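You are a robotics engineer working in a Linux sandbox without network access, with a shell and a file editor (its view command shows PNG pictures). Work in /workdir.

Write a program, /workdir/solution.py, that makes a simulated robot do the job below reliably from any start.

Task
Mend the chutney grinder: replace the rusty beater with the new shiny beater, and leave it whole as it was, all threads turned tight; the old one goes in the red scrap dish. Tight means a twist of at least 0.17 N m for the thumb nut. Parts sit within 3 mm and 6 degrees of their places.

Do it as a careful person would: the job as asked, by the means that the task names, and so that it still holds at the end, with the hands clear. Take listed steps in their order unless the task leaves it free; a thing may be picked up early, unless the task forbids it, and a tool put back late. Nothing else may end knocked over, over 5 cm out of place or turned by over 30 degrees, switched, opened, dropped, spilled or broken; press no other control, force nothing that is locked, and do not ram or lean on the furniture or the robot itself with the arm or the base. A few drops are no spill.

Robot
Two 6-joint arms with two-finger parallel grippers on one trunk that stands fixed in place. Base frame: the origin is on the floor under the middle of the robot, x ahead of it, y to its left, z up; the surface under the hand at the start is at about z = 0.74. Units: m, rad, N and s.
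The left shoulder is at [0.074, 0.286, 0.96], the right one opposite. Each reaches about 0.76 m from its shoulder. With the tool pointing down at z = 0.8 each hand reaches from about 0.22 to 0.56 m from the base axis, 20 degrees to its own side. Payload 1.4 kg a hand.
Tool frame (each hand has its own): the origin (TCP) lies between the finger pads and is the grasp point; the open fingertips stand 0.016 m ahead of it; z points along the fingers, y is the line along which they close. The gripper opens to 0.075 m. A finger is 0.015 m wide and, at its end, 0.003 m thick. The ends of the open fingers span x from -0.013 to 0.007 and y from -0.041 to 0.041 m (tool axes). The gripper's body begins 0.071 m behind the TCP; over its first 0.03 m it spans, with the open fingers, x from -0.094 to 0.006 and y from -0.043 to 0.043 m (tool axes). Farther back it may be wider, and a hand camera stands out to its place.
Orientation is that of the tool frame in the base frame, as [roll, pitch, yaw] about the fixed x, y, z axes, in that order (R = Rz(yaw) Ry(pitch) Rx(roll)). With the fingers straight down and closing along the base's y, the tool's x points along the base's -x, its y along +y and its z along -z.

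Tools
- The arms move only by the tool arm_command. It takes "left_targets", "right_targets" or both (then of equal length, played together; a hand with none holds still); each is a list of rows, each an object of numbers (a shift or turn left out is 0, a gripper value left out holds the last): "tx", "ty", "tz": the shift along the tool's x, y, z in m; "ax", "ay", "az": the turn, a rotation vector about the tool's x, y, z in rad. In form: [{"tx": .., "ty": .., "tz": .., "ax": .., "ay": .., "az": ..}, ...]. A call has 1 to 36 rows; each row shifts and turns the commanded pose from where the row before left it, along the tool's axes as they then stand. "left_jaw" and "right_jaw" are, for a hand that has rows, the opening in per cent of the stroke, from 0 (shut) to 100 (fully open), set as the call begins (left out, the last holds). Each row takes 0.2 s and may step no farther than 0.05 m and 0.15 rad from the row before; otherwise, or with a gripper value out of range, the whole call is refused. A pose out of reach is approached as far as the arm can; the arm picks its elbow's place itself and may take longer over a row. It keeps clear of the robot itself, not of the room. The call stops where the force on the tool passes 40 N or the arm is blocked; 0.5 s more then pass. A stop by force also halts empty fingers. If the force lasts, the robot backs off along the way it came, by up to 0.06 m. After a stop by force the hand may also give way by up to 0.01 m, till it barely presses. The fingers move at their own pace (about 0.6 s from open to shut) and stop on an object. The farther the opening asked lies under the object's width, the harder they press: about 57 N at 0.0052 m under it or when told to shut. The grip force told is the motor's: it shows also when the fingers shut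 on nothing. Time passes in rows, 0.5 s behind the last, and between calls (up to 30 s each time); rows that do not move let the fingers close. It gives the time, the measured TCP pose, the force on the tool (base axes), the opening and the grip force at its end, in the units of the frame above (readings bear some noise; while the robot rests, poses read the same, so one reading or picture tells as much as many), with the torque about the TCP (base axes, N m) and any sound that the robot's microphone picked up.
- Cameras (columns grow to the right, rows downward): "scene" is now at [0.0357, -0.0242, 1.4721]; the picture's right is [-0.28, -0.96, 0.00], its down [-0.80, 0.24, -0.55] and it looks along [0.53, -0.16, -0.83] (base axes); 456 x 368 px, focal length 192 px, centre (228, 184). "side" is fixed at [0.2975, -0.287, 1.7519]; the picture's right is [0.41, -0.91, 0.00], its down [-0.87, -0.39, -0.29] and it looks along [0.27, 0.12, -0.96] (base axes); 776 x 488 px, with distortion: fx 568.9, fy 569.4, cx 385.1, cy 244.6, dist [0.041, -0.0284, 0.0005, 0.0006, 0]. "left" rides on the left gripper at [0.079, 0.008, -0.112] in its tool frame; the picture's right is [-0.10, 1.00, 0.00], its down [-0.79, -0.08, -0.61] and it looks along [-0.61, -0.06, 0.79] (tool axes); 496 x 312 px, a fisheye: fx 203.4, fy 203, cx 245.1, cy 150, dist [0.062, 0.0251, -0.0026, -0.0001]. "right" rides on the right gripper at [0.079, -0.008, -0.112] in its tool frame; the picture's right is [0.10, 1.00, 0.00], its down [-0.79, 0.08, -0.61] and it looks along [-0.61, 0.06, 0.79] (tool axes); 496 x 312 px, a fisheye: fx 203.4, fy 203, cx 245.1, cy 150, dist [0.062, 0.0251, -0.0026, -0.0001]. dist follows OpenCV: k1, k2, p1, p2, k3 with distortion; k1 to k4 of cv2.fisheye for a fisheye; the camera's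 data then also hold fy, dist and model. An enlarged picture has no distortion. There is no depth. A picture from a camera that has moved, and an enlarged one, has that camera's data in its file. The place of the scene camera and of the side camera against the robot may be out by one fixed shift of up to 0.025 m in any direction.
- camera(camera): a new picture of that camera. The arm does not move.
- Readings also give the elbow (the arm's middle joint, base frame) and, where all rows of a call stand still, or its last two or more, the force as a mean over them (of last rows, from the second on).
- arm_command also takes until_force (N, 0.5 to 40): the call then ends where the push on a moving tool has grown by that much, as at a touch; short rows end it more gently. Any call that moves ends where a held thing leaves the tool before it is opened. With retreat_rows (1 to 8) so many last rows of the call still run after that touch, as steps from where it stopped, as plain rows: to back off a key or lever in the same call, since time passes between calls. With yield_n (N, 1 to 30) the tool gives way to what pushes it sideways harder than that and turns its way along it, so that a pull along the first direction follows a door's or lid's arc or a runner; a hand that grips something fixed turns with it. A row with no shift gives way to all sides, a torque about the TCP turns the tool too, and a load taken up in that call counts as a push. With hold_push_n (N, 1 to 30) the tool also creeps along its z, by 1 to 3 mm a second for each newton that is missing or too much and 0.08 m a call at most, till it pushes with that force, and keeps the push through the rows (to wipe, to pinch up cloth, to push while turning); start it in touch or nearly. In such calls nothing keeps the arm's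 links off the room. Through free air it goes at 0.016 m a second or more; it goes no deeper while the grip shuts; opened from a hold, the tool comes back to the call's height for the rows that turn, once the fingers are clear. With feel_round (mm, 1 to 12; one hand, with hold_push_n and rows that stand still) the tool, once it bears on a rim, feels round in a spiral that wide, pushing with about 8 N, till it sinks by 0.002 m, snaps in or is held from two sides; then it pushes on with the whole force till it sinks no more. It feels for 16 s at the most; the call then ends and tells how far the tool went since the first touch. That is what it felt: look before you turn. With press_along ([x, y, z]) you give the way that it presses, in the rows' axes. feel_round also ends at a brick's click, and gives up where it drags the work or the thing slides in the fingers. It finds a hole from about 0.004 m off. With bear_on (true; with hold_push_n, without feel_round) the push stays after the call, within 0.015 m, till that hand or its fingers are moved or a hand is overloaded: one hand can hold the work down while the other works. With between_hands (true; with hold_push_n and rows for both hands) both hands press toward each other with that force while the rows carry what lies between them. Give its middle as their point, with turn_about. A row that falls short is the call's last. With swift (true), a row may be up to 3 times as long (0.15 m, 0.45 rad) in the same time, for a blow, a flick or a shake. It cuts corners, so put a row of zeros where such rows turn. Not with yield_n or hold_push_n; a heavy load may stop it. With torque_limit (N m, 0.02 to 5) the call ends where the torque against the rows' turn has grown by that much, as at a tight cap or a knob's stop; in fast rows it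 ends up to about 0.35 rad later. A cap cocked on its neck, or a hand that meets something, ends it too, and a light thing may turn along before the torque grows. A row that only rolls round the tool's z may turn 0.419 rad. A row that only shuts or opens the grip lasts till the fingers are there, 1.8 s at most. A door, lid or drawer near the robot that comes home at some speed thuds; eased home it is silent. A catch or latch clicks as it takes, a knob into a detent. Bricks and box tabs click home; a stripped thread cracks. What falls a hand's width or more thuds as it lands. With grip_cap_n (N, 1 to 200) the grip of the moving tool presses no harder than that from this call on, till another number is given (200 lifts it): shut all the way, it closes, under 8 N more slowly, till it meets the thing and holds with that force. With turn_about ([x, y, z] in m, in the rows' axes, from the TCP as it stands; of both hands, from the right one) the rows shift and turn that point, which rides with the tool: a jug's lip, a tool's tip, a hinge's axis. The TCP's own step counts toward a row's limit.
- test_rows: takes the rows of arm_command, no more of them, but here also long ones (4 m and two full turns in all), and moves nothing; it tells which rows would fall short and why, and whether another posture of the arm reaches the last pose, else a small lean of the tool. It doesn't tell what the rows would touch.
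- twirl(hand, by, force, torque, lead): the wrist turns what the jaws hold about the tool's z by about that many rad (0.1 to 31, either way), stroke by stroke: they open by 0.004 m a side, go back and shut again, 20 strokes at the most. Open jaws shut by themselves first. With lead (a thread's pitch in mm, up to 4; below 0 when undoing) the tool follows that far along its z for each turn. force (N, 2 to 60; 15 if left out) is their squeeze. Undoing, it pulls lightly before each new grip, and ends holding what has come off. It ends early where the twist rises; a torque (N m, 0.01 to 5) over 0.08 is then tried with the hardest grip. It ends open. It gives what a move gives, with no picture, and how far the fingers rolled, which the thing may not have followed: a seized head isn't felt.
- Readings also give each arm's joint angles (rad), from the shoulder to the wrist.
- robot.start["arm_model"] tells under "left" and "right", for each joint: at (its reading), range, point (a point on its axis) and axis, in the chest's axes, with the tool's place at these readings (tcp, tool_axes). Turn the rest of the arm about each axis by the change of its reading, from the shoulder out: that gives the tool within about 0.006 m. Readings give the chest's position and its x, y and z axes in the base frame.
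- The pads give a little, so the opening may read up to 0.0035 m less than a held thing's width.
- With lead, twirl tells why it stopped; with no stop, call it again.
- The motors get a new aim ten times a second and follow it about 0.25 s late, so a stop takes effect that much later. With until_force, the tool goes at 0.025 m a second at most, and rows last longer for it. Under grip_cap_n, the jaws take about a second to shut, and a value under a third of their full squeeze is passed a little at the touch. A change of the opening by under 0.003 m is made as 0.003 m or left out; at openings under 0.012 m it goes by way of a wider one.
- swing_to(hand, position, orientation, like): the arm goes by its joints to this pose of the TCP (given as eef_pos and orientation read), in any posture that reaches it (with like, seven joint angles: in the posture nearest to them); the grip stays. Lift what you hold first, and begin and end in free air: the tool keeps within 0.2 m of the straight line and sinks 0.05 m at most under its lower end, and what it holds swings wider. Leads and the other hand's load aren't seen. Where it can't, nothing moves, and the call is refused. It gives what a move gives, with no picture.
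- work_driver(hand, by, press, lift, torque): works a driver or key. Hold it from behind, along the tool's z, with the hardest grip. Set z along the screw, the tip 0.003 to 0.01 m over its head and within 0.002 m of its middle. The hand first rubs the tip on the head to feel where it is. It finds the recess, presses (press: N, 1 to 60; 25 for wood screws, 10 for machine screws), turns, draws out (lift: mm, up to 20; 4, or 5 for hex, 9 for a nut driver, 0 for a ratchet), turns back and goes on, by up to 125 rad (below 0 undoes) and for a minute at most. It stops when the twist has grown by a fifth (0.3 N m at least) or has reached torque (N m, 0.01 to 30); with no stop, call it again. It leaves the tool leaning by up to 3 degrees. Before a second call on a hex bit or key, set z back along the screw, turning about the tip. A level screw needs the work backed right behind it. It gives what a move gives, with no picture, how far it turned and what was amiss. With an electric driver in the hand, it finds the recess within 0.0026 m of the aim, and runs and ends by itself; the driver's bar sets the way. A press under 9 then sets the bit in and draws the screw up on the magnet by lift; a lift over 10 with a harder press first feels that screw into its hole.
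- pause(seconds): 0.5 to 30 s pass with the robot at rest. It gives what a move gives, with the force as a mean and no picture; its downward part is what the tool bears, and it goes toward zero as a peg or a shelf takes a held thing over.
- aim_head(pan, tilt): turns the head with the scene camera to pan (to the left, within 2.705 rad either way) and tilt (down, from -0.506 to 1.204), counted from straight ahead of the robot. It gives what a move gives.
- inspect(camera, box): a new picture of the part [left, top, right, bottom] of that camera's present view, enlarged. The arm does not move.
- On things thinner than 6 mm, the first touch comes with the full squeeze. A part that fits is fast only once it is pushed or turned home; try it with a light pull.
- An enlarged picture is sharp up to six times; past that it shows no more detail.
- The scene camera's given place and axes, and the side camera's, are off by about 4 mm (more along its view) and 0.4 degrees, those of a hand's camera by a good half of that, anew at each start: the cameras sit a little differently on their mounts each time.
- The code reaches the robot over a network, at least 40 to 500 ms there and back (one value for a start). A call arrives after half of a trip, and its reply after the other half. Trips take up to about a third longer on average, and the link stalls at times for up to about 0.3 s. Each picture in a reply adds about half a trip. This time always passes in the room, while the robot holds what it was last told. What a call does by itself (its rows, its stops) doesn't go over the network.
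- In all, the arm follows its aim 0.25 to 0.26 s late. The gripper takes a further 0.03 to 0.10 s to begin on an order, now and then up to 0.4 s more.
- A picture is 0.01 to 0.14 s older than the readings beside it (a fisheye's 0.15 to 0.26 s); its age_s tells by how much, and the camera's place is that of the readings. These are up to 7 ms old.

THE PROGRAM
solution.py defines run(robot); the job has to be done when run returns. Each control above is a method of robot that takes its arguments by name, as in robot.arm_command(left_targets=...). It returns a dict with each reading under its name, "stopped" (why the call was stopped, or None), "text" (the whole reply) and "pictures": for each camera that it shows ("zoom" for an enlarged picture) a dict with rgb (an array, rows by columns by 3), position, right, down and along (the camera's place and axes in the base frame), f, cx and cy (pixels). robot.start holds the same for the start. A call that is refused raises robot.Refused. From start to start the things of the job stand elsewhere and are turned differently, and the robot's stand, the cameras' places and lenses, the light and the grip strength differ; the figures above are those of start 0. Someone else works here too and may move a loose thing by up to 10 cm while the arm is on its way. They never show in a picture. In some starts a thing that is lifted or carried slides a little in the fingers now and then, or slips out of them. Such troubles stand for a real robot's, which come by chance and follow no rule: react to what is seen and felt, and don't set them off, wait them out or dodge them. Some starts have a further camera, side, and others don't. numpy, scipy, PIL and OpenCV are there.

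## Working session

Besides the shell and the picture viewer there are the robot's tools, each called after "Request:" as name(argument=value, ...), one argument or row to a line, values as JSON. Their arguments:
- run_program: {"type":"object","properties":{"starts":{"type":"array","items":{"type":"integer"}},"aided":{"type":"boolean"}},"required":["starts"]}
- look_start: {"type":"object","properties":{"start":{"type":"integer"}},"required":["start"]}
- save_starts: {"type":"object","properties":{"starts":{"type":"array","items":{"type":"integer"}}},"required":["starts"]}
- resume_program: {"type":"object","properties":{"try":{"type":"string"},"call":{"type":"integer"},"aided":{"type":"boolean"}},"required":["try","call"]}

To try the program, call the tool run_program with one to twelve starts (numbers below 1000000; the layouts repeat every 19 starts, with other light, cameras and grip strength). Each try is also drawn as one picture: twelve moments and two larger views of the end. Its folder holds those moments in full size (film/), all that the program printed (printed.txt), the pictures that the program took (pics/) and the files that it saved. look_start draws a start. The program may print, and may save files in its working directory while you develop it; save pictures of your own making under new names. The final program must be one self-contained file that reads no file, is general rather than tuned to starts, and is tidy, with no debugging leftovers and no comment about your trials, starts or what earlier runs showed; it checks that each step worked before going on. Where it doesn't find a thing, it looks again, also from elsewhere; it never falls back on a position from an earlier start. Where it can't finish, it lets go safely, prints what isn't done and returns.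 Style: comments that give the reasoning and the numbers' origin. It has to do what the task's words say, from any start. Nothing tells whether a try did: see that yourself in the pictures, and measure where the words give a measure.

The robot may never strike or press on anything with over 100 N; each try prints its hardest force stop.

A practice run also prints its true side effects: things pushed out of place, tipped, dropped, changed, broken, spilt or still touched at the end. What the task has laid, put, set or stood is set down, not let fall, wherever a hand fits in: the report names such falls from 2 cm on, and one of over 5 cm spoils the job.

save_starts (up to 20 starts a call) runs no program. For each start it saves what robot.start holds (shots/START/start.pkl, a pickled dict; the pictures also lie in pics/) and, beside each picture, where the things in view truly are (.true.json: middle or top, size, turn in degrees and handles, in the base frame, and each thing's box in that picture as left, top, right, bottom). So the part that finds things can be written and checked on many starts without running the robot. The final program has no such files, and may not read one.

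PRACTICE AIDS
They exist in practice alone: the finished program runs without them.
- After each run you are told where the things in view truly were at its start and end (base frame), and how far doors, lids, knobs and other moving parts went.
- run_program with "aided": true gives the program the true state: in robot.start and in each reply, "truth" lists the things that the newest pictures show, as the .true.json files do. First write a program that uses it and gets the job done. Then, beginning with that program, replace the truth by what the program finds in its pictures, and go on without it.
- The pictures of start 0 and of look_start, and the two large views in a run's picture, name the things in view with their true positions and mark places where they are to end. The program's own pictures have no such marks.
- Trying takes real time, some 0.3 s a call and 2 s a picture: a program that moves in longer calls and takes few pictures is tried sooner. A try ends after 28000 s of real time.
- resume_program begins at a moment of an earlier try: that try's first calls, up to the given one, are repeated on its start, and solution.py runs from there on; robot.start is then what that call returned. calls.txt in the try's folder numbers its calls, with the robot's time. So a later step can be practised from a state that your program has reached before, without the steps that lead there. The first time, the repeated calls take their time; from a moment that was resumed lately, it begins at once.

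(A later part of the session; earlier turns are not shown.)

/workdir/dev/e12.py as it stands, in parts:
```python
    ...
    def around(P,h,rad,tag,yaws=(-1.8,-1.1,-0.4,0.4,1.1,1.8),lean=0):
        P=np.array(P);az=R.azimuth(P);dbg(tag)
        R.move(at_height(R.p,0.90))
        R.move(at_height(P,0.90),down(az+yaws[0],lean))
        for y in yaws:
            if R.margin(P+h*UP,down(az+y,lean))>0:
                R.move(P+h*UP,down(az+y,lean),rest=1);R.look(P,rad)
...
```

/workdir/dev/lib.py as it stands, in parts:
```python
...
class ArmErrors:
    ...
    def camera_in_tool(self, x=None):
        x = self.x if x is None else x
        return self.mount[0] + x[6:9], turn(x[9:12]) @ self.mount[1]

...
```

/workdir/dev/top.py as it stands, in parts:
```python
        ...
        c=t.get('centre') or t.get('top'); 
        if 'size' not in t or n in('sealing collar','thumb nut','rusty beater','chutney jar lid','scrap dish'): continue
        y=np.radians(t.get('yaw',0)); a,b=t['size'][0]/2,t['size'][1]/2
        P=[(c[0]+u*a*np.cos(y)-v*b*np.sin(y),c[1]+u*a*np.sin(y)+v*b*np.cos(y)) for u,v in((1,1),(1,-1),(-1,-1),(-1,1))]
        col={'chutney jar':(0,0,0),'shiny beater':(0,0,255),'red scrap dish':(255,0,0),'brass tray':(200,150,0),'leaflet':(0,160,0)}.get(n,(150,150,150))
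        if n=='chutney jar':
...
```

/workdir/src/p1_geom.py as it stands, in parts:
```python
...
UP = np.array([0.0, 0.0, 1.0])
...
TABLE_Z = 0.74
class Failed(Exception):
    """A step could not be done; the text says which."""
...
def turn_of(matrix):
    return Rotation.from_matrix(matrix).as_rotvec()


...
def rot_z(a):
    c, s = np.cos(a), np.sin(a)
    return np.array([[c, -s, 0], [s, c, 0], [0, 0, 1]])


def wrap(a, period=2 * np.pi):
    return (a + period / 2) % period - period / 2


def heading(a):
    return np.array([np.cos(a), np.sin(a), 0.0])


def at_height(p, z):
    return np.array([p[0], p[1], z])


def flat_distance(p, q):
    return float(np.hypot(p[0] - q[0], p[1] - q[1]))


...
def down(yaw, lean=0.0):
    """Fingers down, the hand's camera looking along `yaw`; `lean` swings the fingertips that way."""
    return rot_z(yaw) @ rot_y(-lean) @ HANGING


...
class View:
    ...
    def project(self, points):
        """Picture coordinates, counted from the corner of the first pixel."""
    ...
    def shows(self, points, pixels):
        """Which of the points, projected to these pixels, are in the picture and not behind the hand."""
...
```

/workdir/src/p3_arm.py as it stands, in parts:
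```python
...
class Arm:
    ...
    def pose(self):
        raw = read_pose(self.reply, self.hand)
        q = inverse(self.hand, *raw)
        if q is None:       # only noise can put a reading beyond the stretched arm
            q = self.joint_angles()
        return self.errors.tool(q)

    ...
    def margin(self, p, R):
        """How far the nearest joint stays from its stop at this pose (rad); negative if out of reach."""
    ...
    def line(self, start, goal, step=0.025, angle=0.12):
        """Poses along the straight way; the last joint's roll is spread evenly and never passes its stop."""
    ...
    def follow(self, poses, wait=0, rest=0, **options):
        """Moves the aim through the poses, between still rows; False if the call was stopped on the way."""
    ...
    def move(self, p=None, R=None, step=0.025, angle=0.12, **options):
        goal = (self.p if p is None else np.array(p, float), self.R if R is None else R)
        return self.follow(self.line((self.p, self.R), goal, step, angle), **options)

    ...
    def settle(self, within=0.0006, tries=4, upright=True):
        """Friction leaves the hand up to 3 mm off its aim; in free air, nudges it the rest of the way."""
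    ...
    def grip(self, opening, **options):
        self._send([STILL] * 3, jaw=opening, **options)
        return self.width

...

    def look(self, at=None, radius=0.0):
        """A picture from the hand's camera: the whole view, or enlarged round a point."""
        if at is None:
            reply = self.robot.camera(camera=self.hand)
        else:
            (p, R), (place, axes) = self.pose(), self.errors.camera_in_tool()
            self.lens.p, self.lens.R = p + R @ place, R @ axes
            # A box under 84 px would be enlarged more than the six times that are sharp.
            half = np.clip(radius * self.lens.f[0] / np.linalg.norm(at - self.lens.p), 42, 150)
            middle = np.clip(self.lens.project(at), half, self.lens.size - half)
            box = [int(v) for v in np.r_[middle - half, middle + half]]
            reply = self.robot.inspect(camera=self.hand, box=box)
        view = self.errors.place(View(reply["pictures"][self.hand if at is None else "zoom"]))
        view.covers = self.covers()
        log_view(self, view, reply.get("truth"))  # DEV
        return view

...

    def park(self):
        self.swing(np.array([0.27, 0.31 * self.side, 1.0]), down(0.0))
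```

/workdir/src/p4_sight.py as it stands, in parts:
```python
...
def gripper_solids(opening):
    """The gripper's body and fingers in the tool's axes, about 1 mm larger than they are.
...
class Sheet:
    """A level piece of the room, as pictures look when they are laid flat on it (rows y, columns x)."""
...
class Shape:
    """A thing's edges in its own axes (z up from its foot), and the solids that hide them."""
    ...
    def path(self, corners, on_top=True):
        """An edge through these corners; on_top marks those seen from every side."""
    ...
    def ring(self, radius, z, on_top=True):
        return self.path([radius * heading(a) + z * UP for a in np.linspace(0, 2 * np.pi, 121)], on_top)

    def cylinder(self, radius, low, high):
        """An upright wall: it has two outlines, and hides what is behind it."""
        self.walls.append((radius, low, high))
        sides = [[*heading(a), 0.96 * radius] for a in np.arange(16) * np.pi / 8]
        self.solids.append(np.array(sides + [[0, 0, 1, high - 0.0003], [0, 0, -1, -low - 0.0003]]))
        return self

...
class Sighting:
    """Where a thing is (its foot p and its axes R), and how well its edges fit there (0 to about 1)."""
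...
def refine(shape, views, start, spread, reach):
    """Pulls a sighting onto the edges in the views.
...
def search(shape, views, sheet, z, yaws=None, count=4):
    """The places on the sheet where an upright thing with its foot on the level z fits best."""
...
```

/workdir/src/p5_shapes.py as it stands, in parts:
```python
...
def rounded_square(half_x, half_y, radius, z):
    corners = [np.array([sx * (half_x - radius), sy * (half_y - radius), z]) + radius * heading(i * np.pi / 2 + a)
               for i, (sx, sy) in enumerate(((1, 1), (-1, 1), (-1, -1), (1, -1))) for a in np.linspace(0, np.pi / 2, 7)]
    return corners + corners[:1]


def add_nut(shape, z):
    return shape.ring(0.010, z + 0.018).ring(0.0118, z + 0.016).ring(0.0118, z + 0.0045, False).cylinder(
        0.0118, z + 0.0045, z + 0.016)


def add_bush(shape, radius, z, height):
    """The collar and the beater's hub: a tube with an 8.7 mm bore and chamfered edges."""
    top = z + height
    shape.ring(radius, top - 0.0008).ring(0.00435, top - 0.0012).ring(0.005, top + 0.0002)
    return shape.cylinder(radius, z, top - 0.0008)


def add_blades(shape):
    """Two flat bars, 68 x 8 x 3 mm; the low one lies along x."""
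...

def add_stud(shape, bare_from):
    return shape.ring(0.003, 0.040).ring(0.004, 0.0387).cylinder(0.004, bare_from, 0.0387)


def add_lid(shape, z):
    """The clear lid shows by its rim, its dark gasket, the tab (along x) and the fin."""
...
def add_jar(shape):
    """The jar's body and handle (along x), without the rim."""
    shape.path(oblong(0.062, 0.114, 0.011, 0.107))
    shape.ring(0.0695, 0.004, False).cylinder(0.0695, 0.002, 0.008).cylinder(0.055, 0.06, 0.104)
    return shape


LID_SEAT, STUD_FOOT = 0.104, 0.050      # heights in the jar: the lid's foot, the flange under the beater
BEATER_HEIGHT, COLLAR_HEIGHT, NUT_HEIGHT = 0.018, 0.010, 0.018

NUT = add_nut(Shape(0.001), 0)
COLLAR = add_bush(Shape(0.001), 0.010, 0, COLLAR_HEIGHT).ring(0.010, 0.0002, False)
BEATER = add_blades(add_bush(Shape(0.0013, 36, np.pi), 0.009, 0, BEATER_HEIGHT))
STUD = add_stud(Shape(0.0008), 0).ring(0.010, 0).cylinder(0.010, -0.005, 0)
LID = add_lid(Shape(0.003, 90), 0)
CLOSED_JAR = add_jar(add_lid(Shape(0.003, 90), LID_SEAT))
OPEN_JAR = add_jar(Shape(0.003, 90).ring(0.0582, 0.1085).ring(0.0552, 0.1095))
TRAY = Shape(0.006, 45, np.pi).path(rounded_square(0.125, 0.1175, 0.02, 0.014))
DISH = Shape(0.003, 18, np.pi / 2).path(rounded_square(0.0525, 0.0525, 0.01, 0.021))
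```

```bash
cd /workdir && python3 - <<'E'
import re
s=open('src/p5_shapes.py').read()
s=s.replace('''def add_stud(shape, bare_from):
    return shape.ring(0.003, 0.040).ring(0.004, 0.0387).cylinder(0.004, bare_from, 0.0387)
''','''def add_stud(shape, bare_from, tip):
    return shape.ring(0.003, tip).ring(0.004, tip - 0.0013).cylinder(0.004, bare_from, tip - 0.0013)
''')
i=s.index('LID_SEAT, STUD_FOOT')
s=s[:i]+'''LID_SEAT, STUD_FOOT = 0.104, 0.050      # heights in the jar: the lid's foot, the flange under the beater
STUD_HEIGHT, BEATER_HEIGHT, COLLAR_HEIGHT, NUT_HEIGHT = 0.040, 0.018, 0.010, 0.018
FLOOR = 0.004                           # of the tray and of the dish, over the table

NUT = add_nut(Shape(0.001), 0)
COLLAR = add_bush(Shape(0.001), 0.010, 0, COLLAR_HEIGHT).ring(0.010, 0.0002, False)
COLLAR_ON_STUD = add_stud(add_bush(Shape(0.001), 0.010, 0, COLLAR_HEIGHT), COLLAR_HEIGHT, STUD_HEIGHT - BEATER_HEIGHT)
BEATER = add_blades(add_bush(Shape(0.0013, 36, np.pi), 0.009, 0, BEATER_HEIGHT))
BEATER_ON_STUD = add_stud(add_blades(add_bush(Shape(0.0013, 36, np.pi), 0.009, 0, BEATER_HEIGHT)), BEATER_HEIGHT, STUD_HEIGHT)
STUD = add_stud(Shape(0.0008), 0, STUD_HEIGHT).ring(0.010, 0).cylinder(0.010, -0.005, 0)
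LID = add_lid(Shape(0.003, 90), 0)
CLOSED_JAR = add_jar(add_lid(Shape(0.003, 90), LID_SEAT))
OPEN_JAR = add_jar(Shape(0.003, 90).ring(0.0582, 0.1085).ring(0.0552, 0.1095))
TRAY = Shape(0.006, 45, np.pi).path(rounded_square(0.125, 0.1175, 0.02, 0.014))
DISH = Shape(0.003, 18, np.pi / 2).path(rounded_square(0.0525, 0.0525, 0.01, 0.021))


'''
open('src/p5_shapes.py','w').write(s)
s=open('src/p3_arm.py').read()
s=s.replace('''    def look(self, at=None, radius=0.0):''','''    def lens_at(self, p, R):
        """The camera as it would stand at this tool pose."""
        place, axes = self.errors.camera_in_tool()
        self.lens.p, self.lens.R, self.lens.tool, self.lens.covers = p + R @ place, R @ axes, (p, R), self.covers()
        return self.lens

    def look(self, at=None, radius=0.0):''')
s=s.replace('''            (p, R), (place, axes) = self.pose(), self.errors.camera_in_tool()
            self.lens.p, self.lens.R = p + R @ place, R @ axes
            # A box under 84 px would be enlarged more than the six times that are sharp.
            half = np.clip(radius * self.lens.f[0] / np.linalg.norm(at - self.lens.p), 42, 150)
            middle = np.clip(self.lens.project(at), half, self.lens.size - half)
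''','''            lens = self.lens_at(*self.pose())
            # A box under 84 px would be enlarged more than the six times that are sharp.
            half = np.clip(radius * lens.f[0] / np.linalg.norm(at - lens.p), 42, 150)
            middle = np.clip(lens.project(at), half, lens.size - half)
''')
open('src/p3_arm.py','w').write(s)
E
cat > src/p6_bench.py <<'E'
# ---------------------------------------------------------------- the bench

def circle(radius, count):
    return np.array([radius * heading(a) for a in np.arange(count) * 2 * np.pi / count])


def posts_at(points, radius, height):
    return [(x, y, radius, height) for x, y, _ in points]


class Thing:
    """A thing's edges, its bulk as upright posts (x, y, radius, height), and where it was last known."""

    def __init__(self, name, shape, posts):
        self.name, self.at = name, None
        self.reshape(shape, posts)

    def reshape(self, shape, posts):
        self.shape, self.posts = shape, np.array(posts, float)
        self.radius = (np.hypot(self.posts[:, 0], self.posts[:, 1]) + self.posts[:, 2]).max()
        self.height = self.posts[:, 3].max()

    @property
    def middle(self):
        return self.at.p + self.at.R[:, 2] * self.height / 2

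    def placed_posts(self):
        feet = self.at.p + self.posts[:, :2] @ rot_z(self.at.yaw)[:, :2].T
        return np.c_[feet[:, :2], self.posts[:, 2], feet[:, 2] + self.posts[:, 3]]


class Part(Thing):
    """A thing that gets picked up. The jaws read `width` on it, with the fingertips `grip` over its foot."""

    def __init__(self, name, shape, posts, width, grip, on_stud=None):
        super().__init__(name, shape, posts)
        self.width, self.grip = width, grip
        self.loose_shape, self.stud_shape, self.in_jar = shape, on_stud or shape, False
        self.outline = np.r_[shape.points[::4], circle(posts[0][2], 12)]

    def put(self, p, R, in_jar=False):
        self.at, self.in_jar = Sighting(p, R), in_jar
        self.shape = self.stud_shape if in_jar else self.loose_shape

    def holds(self, azimuth):
        """Ways to take hold: a cost, the point between the fingertips, the hand's yaw, the width there."""
        return [(0.0, self.at.p + self.grip * UP, azimuth + roll, self.width) for roll in np.arange(-8, 9) * 0.2]


class Lid(Part):
    def holds(self, azimuth):
        return [(0.0, self.at.p + self.grip * UP, self.at.yaw + flip, self.width) for flip in (0, np.pi)]


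class Beater(Part):
    def __init__(self, name, rusty):
        blades = [(r * x, r * y, 0) for r in (0.014, 0.022, 0.030) for x, y, _ in circle(1, 4)]
        super().__init__(name, BEATER, [(0, 0, 0.009, BEATER_HEIGHT)] + posts_at(blades, 0.005, 0.0095),
                         0.0169, 0.011, BEATER_ON_STUD)
        self.rusty = rusty

    def holds(self, azimuth):
        """Over the low blades the fingers get 3.5 mm more of the hub. A blade is for a hub out of reach."""
        p, yaw = self.at.p, self.at.yaw
        holds = [(0.0, p + 0.0075 * UP, yaw + side * np.pi / 2, self.width) for side in (1, -1)]
        holds += [(0.25, *hold[1:]) for hold in super().holds(azimuth)]
        for quarter in range(4):
            point = p - 0.026 * heading(yaw + quarter * np.pi / 2) + (0.0015, 0.004)[quarter % 2] * UP
            holds += [(0.6 + 0.2 * abs(off), point, yaw + quarter * np.pi / 2 + off, 0.0075) for off in np.arange(-3, 4) * 0.2]
        return holds


HANDLE_POSTS = [(r, 0, 0.015, 0.115) for r in (0.072, 0.087, 0.102)]
CLOSED_JAR_POSTS = [(0, 0, 0.070, 0.02), (0, 0, 0.063, 0.116), (0, 0, 0.02, 0.144)] + HANDLE_POSTS
OPEN_JAR_POSTS = [(0, 0, 0.070, 0.02)] + posts_at(circle(0.0565, 60), 0.003, 0.111) + HANDLE_POSTS


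class Bench:
    """The things of the job, as far as they have been found."""

    def __init__(self):
        self.jar = Thing("jar", CLOSED_JAR, CLOSED_JAR_POSTS)
        self.tray = Thing("tray", TRAY, posts_at(TRAY.points[::2], 0.005, 0.016))
        self.dish = Thing("scrap dish", DISH, posts_at(DISH.points[::2], 0.004, 0.022))
        self.stud = Thing("stud", STUD, [(0, 0, 0.01, STUD_HEIGHT)])
        self.lid = Lid("lid", LID, [(0, 0, 0.056, 0.012), (0, 0, 0.063, 0.012), (0.081, 0, 0.018, 0.012), (0, 0, 0.02, 0.04)],
                       0.0133, 0.0235)
        self.nut = Part("thumb nut", NUT, [(0, 0, 0.012, NUT_HEIGHT)], 0.0228, 0.003)
        self.collar = Part("collar", COLLAR, [(0, 0, 0.01, COLLAR_HEIGHT)], 0.0186, 0.0015, COLLAR_ON_STUD)
        self.old, self.new = Beater("rusty beater", True), Beater("shiny beater", False)
        self.parts = [self.lid, self.nut, self.collar, self.old, self.new]
        self.holder = None          # the other hand, as a Thing, while it holds the jar's handle
        self.limit = -np.inf        # the hands keep left of this y: the bench ends at the tray's far side

    def level(self, p):
        """The height of what a thing lying at p rests on."""
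        for thing, half in ((self.tray, (0.12, 0.112)), (self.dish, (0.047, 0.047))):
            if thing.at and np.all(np.abs((p - thing.at.p) @ thing.at.R)[:2] < half):
                return TABLE_Z + FLOOR
        return TABLE_Z

    def posts(self, ignoring=()):
        things = [self.jar, self.tray, self.dish, self.holder] + [part for part in self.parts if not part.in_jar]
        return np.concatenate([np.array([[0, 0, 0, 0.0]])] + [
            thing.placed_posts() for thing in things if thing and thing.at and thing not in ignoring])


def room_between(points, posts):
    """The least distance from points to posts (negative inside one)."""
    aside = np.hypot(points[:, :1] - posts[:, 0], points[:, 1:2] - posts[:, 1]) - posts[:, 2]
    above = points[:, 2:] - posts[:, 3]
    return float(np.where((aside > 0) & (above > 0), np.hypot(aside, above), np.maximum(aside, above)).min())


def finger_points(opening):
    depth = np.linspace(0, 0.07, 11)
    outer = opening / 2 + np.clip(0.52 * depth - 0.0035, 0.003 + 0.2 * depth, 0.027)
    return np.concatenate([np.c_[x + 0 * depth, s * outer, 0.0145 - depth]
                           for s in (1, -1) for x in (0.006, -0.55 * depth, -0.005 - 1.1 * depth)])


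def body_points(opening):
    """The gripper's rail, its motor with the wrist, and the camera on its stalk, in the tool's axes."""
    half = max(0.043, opening / 2 + 0.027)
    rail = [(x, y, z) for x in (-0.094, -0.06, -0.027, 0.006) for y in np.linspace(-half, half, 5) for z in (-0.058, -0.095)]
    motor = [point + (-0.044, 0, z) for point in circle(0.045, 8) for z in (-0.13, -0.17, -0.21)]
    camera = [(0.079 + x, y, -0.112 + z) for x in (-0.04, -0.011, 0.008) for y in (-0.02, 0.02) for z in (-0.01, 0.008)]
    return np.array(rail + motor + camera)


def grasp_pose(point, yaw, lean):
    """The tool pose with the fingertips' lowest corner level with the point and the pads centred over it."""
    R = down(yaw, lean)
    return at_height(point - R @ (0.007 * lean, 0, 0.0145), point[2] - R[2] @ (0.006, 0, 0.0145)), R


def locate(thing, views, around, within, spread, count=3):
    """Sightings of an upright thing with its foot near a point, the best first."""
    shape, step = thing.shape, 0.7 * thing.shape.spacing
    sheet = Sheet(around - thing.radius - within, around + thing.radius + within, step)
    starts = search(shape, views, sheet, around[2], count=count)
    return sorted((refine(shape, views, start, spread, 3 * step) for start in starts), key=lambda found: -found.fit)


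# ---------------------------------------------------------------- a hand at the bench

class Slipped(Failed):
    """What the hand held has left it."""


Plan = namedtuple("Plan", "cost p R detail")

SURE = 0.45         # true sightings in enlarged pictures fit with 0.6 to 0.9, false ones with 0.3 at most
STANDING = np.array([0.004, 0.004, 0.0015, 0.004, 0.004, 0.1])      # how far a search may be off, for refine()


class Hand(Arm):
    """An arm that knows what stands on the bench and what it holds."""

    def __init__(self, robot, hand, bench):
        super().__init__(robot, hand)
        self.bench, self.held = bench, None
        self.hold, self.hold_width = None, 0.0      # the held part's pose in the tool's axes; the jaws' reading

    def _send(self, rows, jaw=None, **options):
        done = super()._send(rows, jaw, **options)
        if self.held and self.width < 0.5 * self.hold_width:
            part, p = self.held, self.held_at().p
            self.held = None
            part.put(at_height(p, self.bench.level(p)), np.eye(3))
            raise Slipped(f"the {part.name} slipped out of the fingers")
        return done

    def held_at(self, pose=None):
        p, R = pose or self.pose()
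        return Sighting(p + R @ self.hold.p, R @ self.hold.R)

    def pose_for(self, p, R):
        """The tool pose that brings the held part to this pose."""
        R = R @ self.hold.R.T
        return p - R @ self.hold.p, R

    def covers(self):
        solids = super().covers()
        for solid in self.held.loose_shape.solids if self.held else ():
            normals = solid[:, :3] @ self.hold.R.T
            solids.append(np.c_[normals, solid[:, 3] + normals @ self.hold.p + 0.001])
        return solids

    # ------------------------------------------------------------ finding room

    def clearance(self, poses, opening, ignoring=()):
        """The least distance between the hand, with what it holds, and all else, over these poses."""
        posts, body = self.bench.posts([self.held, *ignoring]), body_points(opening)
        outline = np.r_[body, finger_points(opening)]
        if self.held:
            outline = np.r_[outline, self.hold.p + self.held.outline @ self.hold.R.T]
        least = np.inf
        for p, R in poses:
            points = p + outline @ R.T
            least = min(least, room_between(points, posts), points[:, 1].min() - self.bench.limit,
                        points[:len(body), 2].min() - TABLE_Z)
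        return least

    def best_of(self, plans, opening, ignoring=()):
        """The plan with most room less its cost, or None. 0.3 rad for each joint and 12 mm all round is ample."""
        best, best_worth = None, -np.inf
        plans = [plan._replace(cost=plan.cost + 0.03 * np.linalg.norm(turn_of(self.R.T @ plan.R))) for plan in plans]
        for plan in sorted(plans, key=lambda plan: plan.cost):
            room = min(self.margin(plan.p, plan.R) / 0.3, 1)
            if room > 0 and room - plan.cost > best_worth:
                room = min(room, (self.clearance([(plan.p, plan.R)], opening, ignoring) - 0.001) / 0.012)
                if room > 0 and room - plan.cost > best_worth:
                    best, best_worth = plan, room - plan.cost
            if 1 - plan.cost <= best_worth:
                break
        return best

    def above(self, p, R, rise):
        """A pose this much higher, drawn in toward the shoulder if the arm is too short there."""
        for pull in np.arange(0, 0.1, 0.003):
            higher = p + rise * UP - pull * heading(self.azimuth(p))
            if self.margin(higher, R) > min(0.1, self.margin(p, R)) - 1e-6:
                return higher, R
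        return p + rise * UP, R

    def way_to(self, p, R, opening):
        """Up, across and down, no higher than it takes to pass everything by 2 cm."""
        start, ways = (self.p, self.R), []
        if flat_distance(self.p, p) < 0.01 and np.linalg.norm(turn_of(self.R.T @ R)) < 0.1:
            return self.line(start, (p, R))
        for z in max(self.p[2], p[2]) + np.arange(11) * 0.02:
            first, last = self.above(*start, z - self.p[2]), self.above(p, R, z - p[2])
            across = self.line(first, last, 0.03, 0.13)
            if min(self.margin(*pose) for pose in across) > -0.02:
                room = self.clearance([first] + across, opening)
                ways.append((room, self.line(start, first) + [first] + across + [last] + self.line(last, (p, R))))
                if room > 0.02:
                    break
        most = max([room for room, _ in ways], default=0)
        if most < 0.001:
            raise Failed(f"the {self.hand} hand has no clear way to {np.round(p, 2)}")
        return next(way for room, way in ways if room > min(most, 0.02) - 0.002)

    def travel(self, p, R, opening=None):
        for _ in range(3):
            self.unsure = True
            if self.follow(self.way_to(p, R, max(self.width, opening or 0)), rest=1, jaw=opening):
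                return
        raise Failed(f"the {self.hand} arm is blocked on its way to {np.round(p, 2)}")

    def rise(self, height, step=0.02, **options):
        return self.move(*self.above(self.p, self.R, height), step=step, **options)

    def park(self):
        p = np.array([0.27, 0.31 * self.side, 1.0])
        if np.linalg.norm(self.p - p) > 0.02:
            self.travel(p, down(0.0))

    # ------------------------------------------------------------ looking at things

    def sight(self, thing, within=0.015):
        """Looks whether the thing is about where it is thought to be; if so, notes where exactly."""
        view = self.look(thing.middle, thing.radius + within)
        sightings = locate(thing, [view], thing.at.p, within, STANDING)
        log_sighting(self, thing, view, sightings)  # DEV
        if not sightings or sightings[0].fit < SURE:
            return False
        thing.at = sightings[0]
        return True

    def overlook(self, target, radius, bearing=0.0):
        """Goes where the camera has a near, steep and open view of a patch, from the bearing if it can."""
        patch, place = target + np.r_[circle(radius, 12), circle(radius / 2, 6)], self.errors.camera_in_tool()[0]
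        plans = []
        for roll, lean, distance, ray in product((0, 0.6, -0.6, 1.2, -1.2), (0, 0.25, 0.5, 0.75), (0.2, 0.26, 0.33),
                                                 ((-0.15, 0, 1), (-0.4, 0, 1), (-0.4, 0.55, 1), (-0.4, -0.55, 1))):
            R = down(self.azimuth(target) + roll, lean)
            ray = R @ ray / np.linalg.norm(ray)
            p = target - distance * ray - R @ place
            if p[2] > TABLE_Z + 0.08 and self.margin(p, R) > 0.05:
                lens = self.lens_at(p, R)
                hidden = 1 - lens.shows(patch, lens.project(patch)).mean()
                plans.append(Plan(hidden + distance / ray[2] ** 2 + 0.2 * abs(roll - bearing), p, R, None))
        plan = self.best_of(plans, self.width)
        if plan:
            self.travel(plan.p, plan.R)
        return plan is not None

    def find(self, thing):
        """Searches the bench patch by patch, outward from where the thing was last known."""
        last = thing.at
        patches = [last.p + (x, y, 0) for x, y in product(np.arange(-6, 7) * 0.1, repeat=2)]
        patches = [p for p in patches if 0.25 < p[0] < 0.85 and self.bench.limit < p[1] < 0.25]
        patches.sort(key=lambda p: flat_distance(p, last.p))
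        for patches, bearing in ((patches[:9], 0.0), (patches[:9], -1.2), (patches[9:], 0.0)):
            for p in patches:
                thing.at = None
                p = at_height(p, self.bench.level(p) if isinstance(thing, Part) else TABLE_Z)
                if self.overlook(p, thing.radius + 0.05, bearing):
                    thing.at = Sighting(p, np.eye(3))
                    if self.sight(thing, 0.06):
                        return
        thing.at = last
        raise Failed(f"the {thing.name} is nowhere to be seen")

    def check_hold(self):
        """Measures how the held part sits in the fingers, for it may have slid."""
        part, guess = self.held, self.held_at()
        view = self.look(guess.p + guess.R[:, 2] * part.height / 2, part.radius + 0.008)
        view.covers = gripper_solids(self.width)
        found = refine(part.loose_shape, [view], guess, [0.0015] * 3 + [0.03, 0.03, 0.1], 0.003)
        log_sighting(self, part, view, [found], guess)  # DEV
        if found.fit > SURE:
            p, R = view.tool
            self.hold = Sighting((found.p - p) @ R, R.T @ found.R)
        return found.fit > SURE

    # ------------------------------------------------------------ taking hold and letting go

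    def plan_grasp(self, part, leans, yaws=None, dearest=np.inf):
        azimuth = self.azimuth(part.at.p)
        plans = [Plan(cost + 0.3 * abs(lean - leans[0]), *grasp_pose(point, yaw, lean), (point, width))
                 for cost, point, yaw, width in part.holds(azimuth) for lean in leans
                 if cost <= dearest and (yaws is None or abs(wrap(yaw - np.mean(yaws))) <= np.ptp(yaws) / 2)]
        return self.best_of(plans, part.width + 0.016, [part])

    def grasp(self, part, planner):
        """Shuts the fingers on the part, having seen it from just above. False if planner() has no way to."""
        opening = part.width + 0.016
        for _ in range(8):
            plan = planner()
            if plan is None:
                return False
            self.travel(*self.above(plan.p, plan.R, 0.04), opening)
            if not self.sight(part):
                self.find(part)
                continue
            first, plan = plan, planner()
            if plan is None or flat_distance(plan.p, first.p) > 0.008 or np.linalg.norm(turn_of(plan.R.T @ first.R)) > 0.25:
                continue        # it lies elsewhere than was thought: look again from over the new place
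            self.move(*self.above(plan.p, plan.R, 0.015))
            if self.move(plan.p, plan.R, step=0.006, rest=1):
                self.settle(0.0008, tries=3)
                point, width = plan.detail
                if abs(self.grip(0) - width) < 0.002:
                    p, R = self.pose()
                    centred = part.at.p - R[:, 1] * ((point - p) @ R[:, 1])      # the jaws centre what they close on
                    self.held, self.hold_width = part, self.width
                    self.hold = Sighting((centred - p) @ R, R.T @ part.at.R)
                    return True
                self.grip(opening)
            self.rise(0.04)
        raise Failed(f"the fingers get no proper hold of the {part.name}")

    def let_go(self, in_jar=False):
        part, at = self.held, self.held_at()
        self.held = None
        part.put(at.p if in_jar else at_height(at.p, self.bench.level(at.p)), rot_z(at.yaw), in_jar)
        self.grip(self.hold_width + 0.016)

    def set_down(self, planner):
        """Lowers the held part onto the place that planner() gives, lets go and draws back."""
        for looked in (False, True):
            plan = planner()
            if plan is None:
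                raise Failed(f"there is no way to set the {self.held.name} down")
            self.travel(*self.above(plan.p, plan.R, 0.025))
            if not looked:
                self.check_hold()
        self.settle(0.0015, tries=2, upright=False)
        self.move(plan.p - 0.001 * UP, plan.R, step=0.006, rest=1)
        self.let_go()
        self.rise(0.04)


E
sed -i '1s/^/from collections import namedtuple\nfrom itertools import product\n\n/' src/p1_geom.py; head -12 src/p1_geom.py
python3 - <<'E'
s=open('/workdir/src/p3_arm.py').read()
i=s.index('    def park(self):')
open('/workdir/src/p3_arm.py','w').write(s[:i].rstrip()+'\n\n\n')
E
```

```text
from collections import namedtuple
from itertools import product

import cv2
import numpy as np
from scipy import ndimage
from scipy.linalg import block_diag
from scipy.optimize import least_squares
from scipy.spatial.transform import Rotation

UP = np.array([0.0, 0.0, 1.0])
SIDE = {"left": 1, "right": -1}
```

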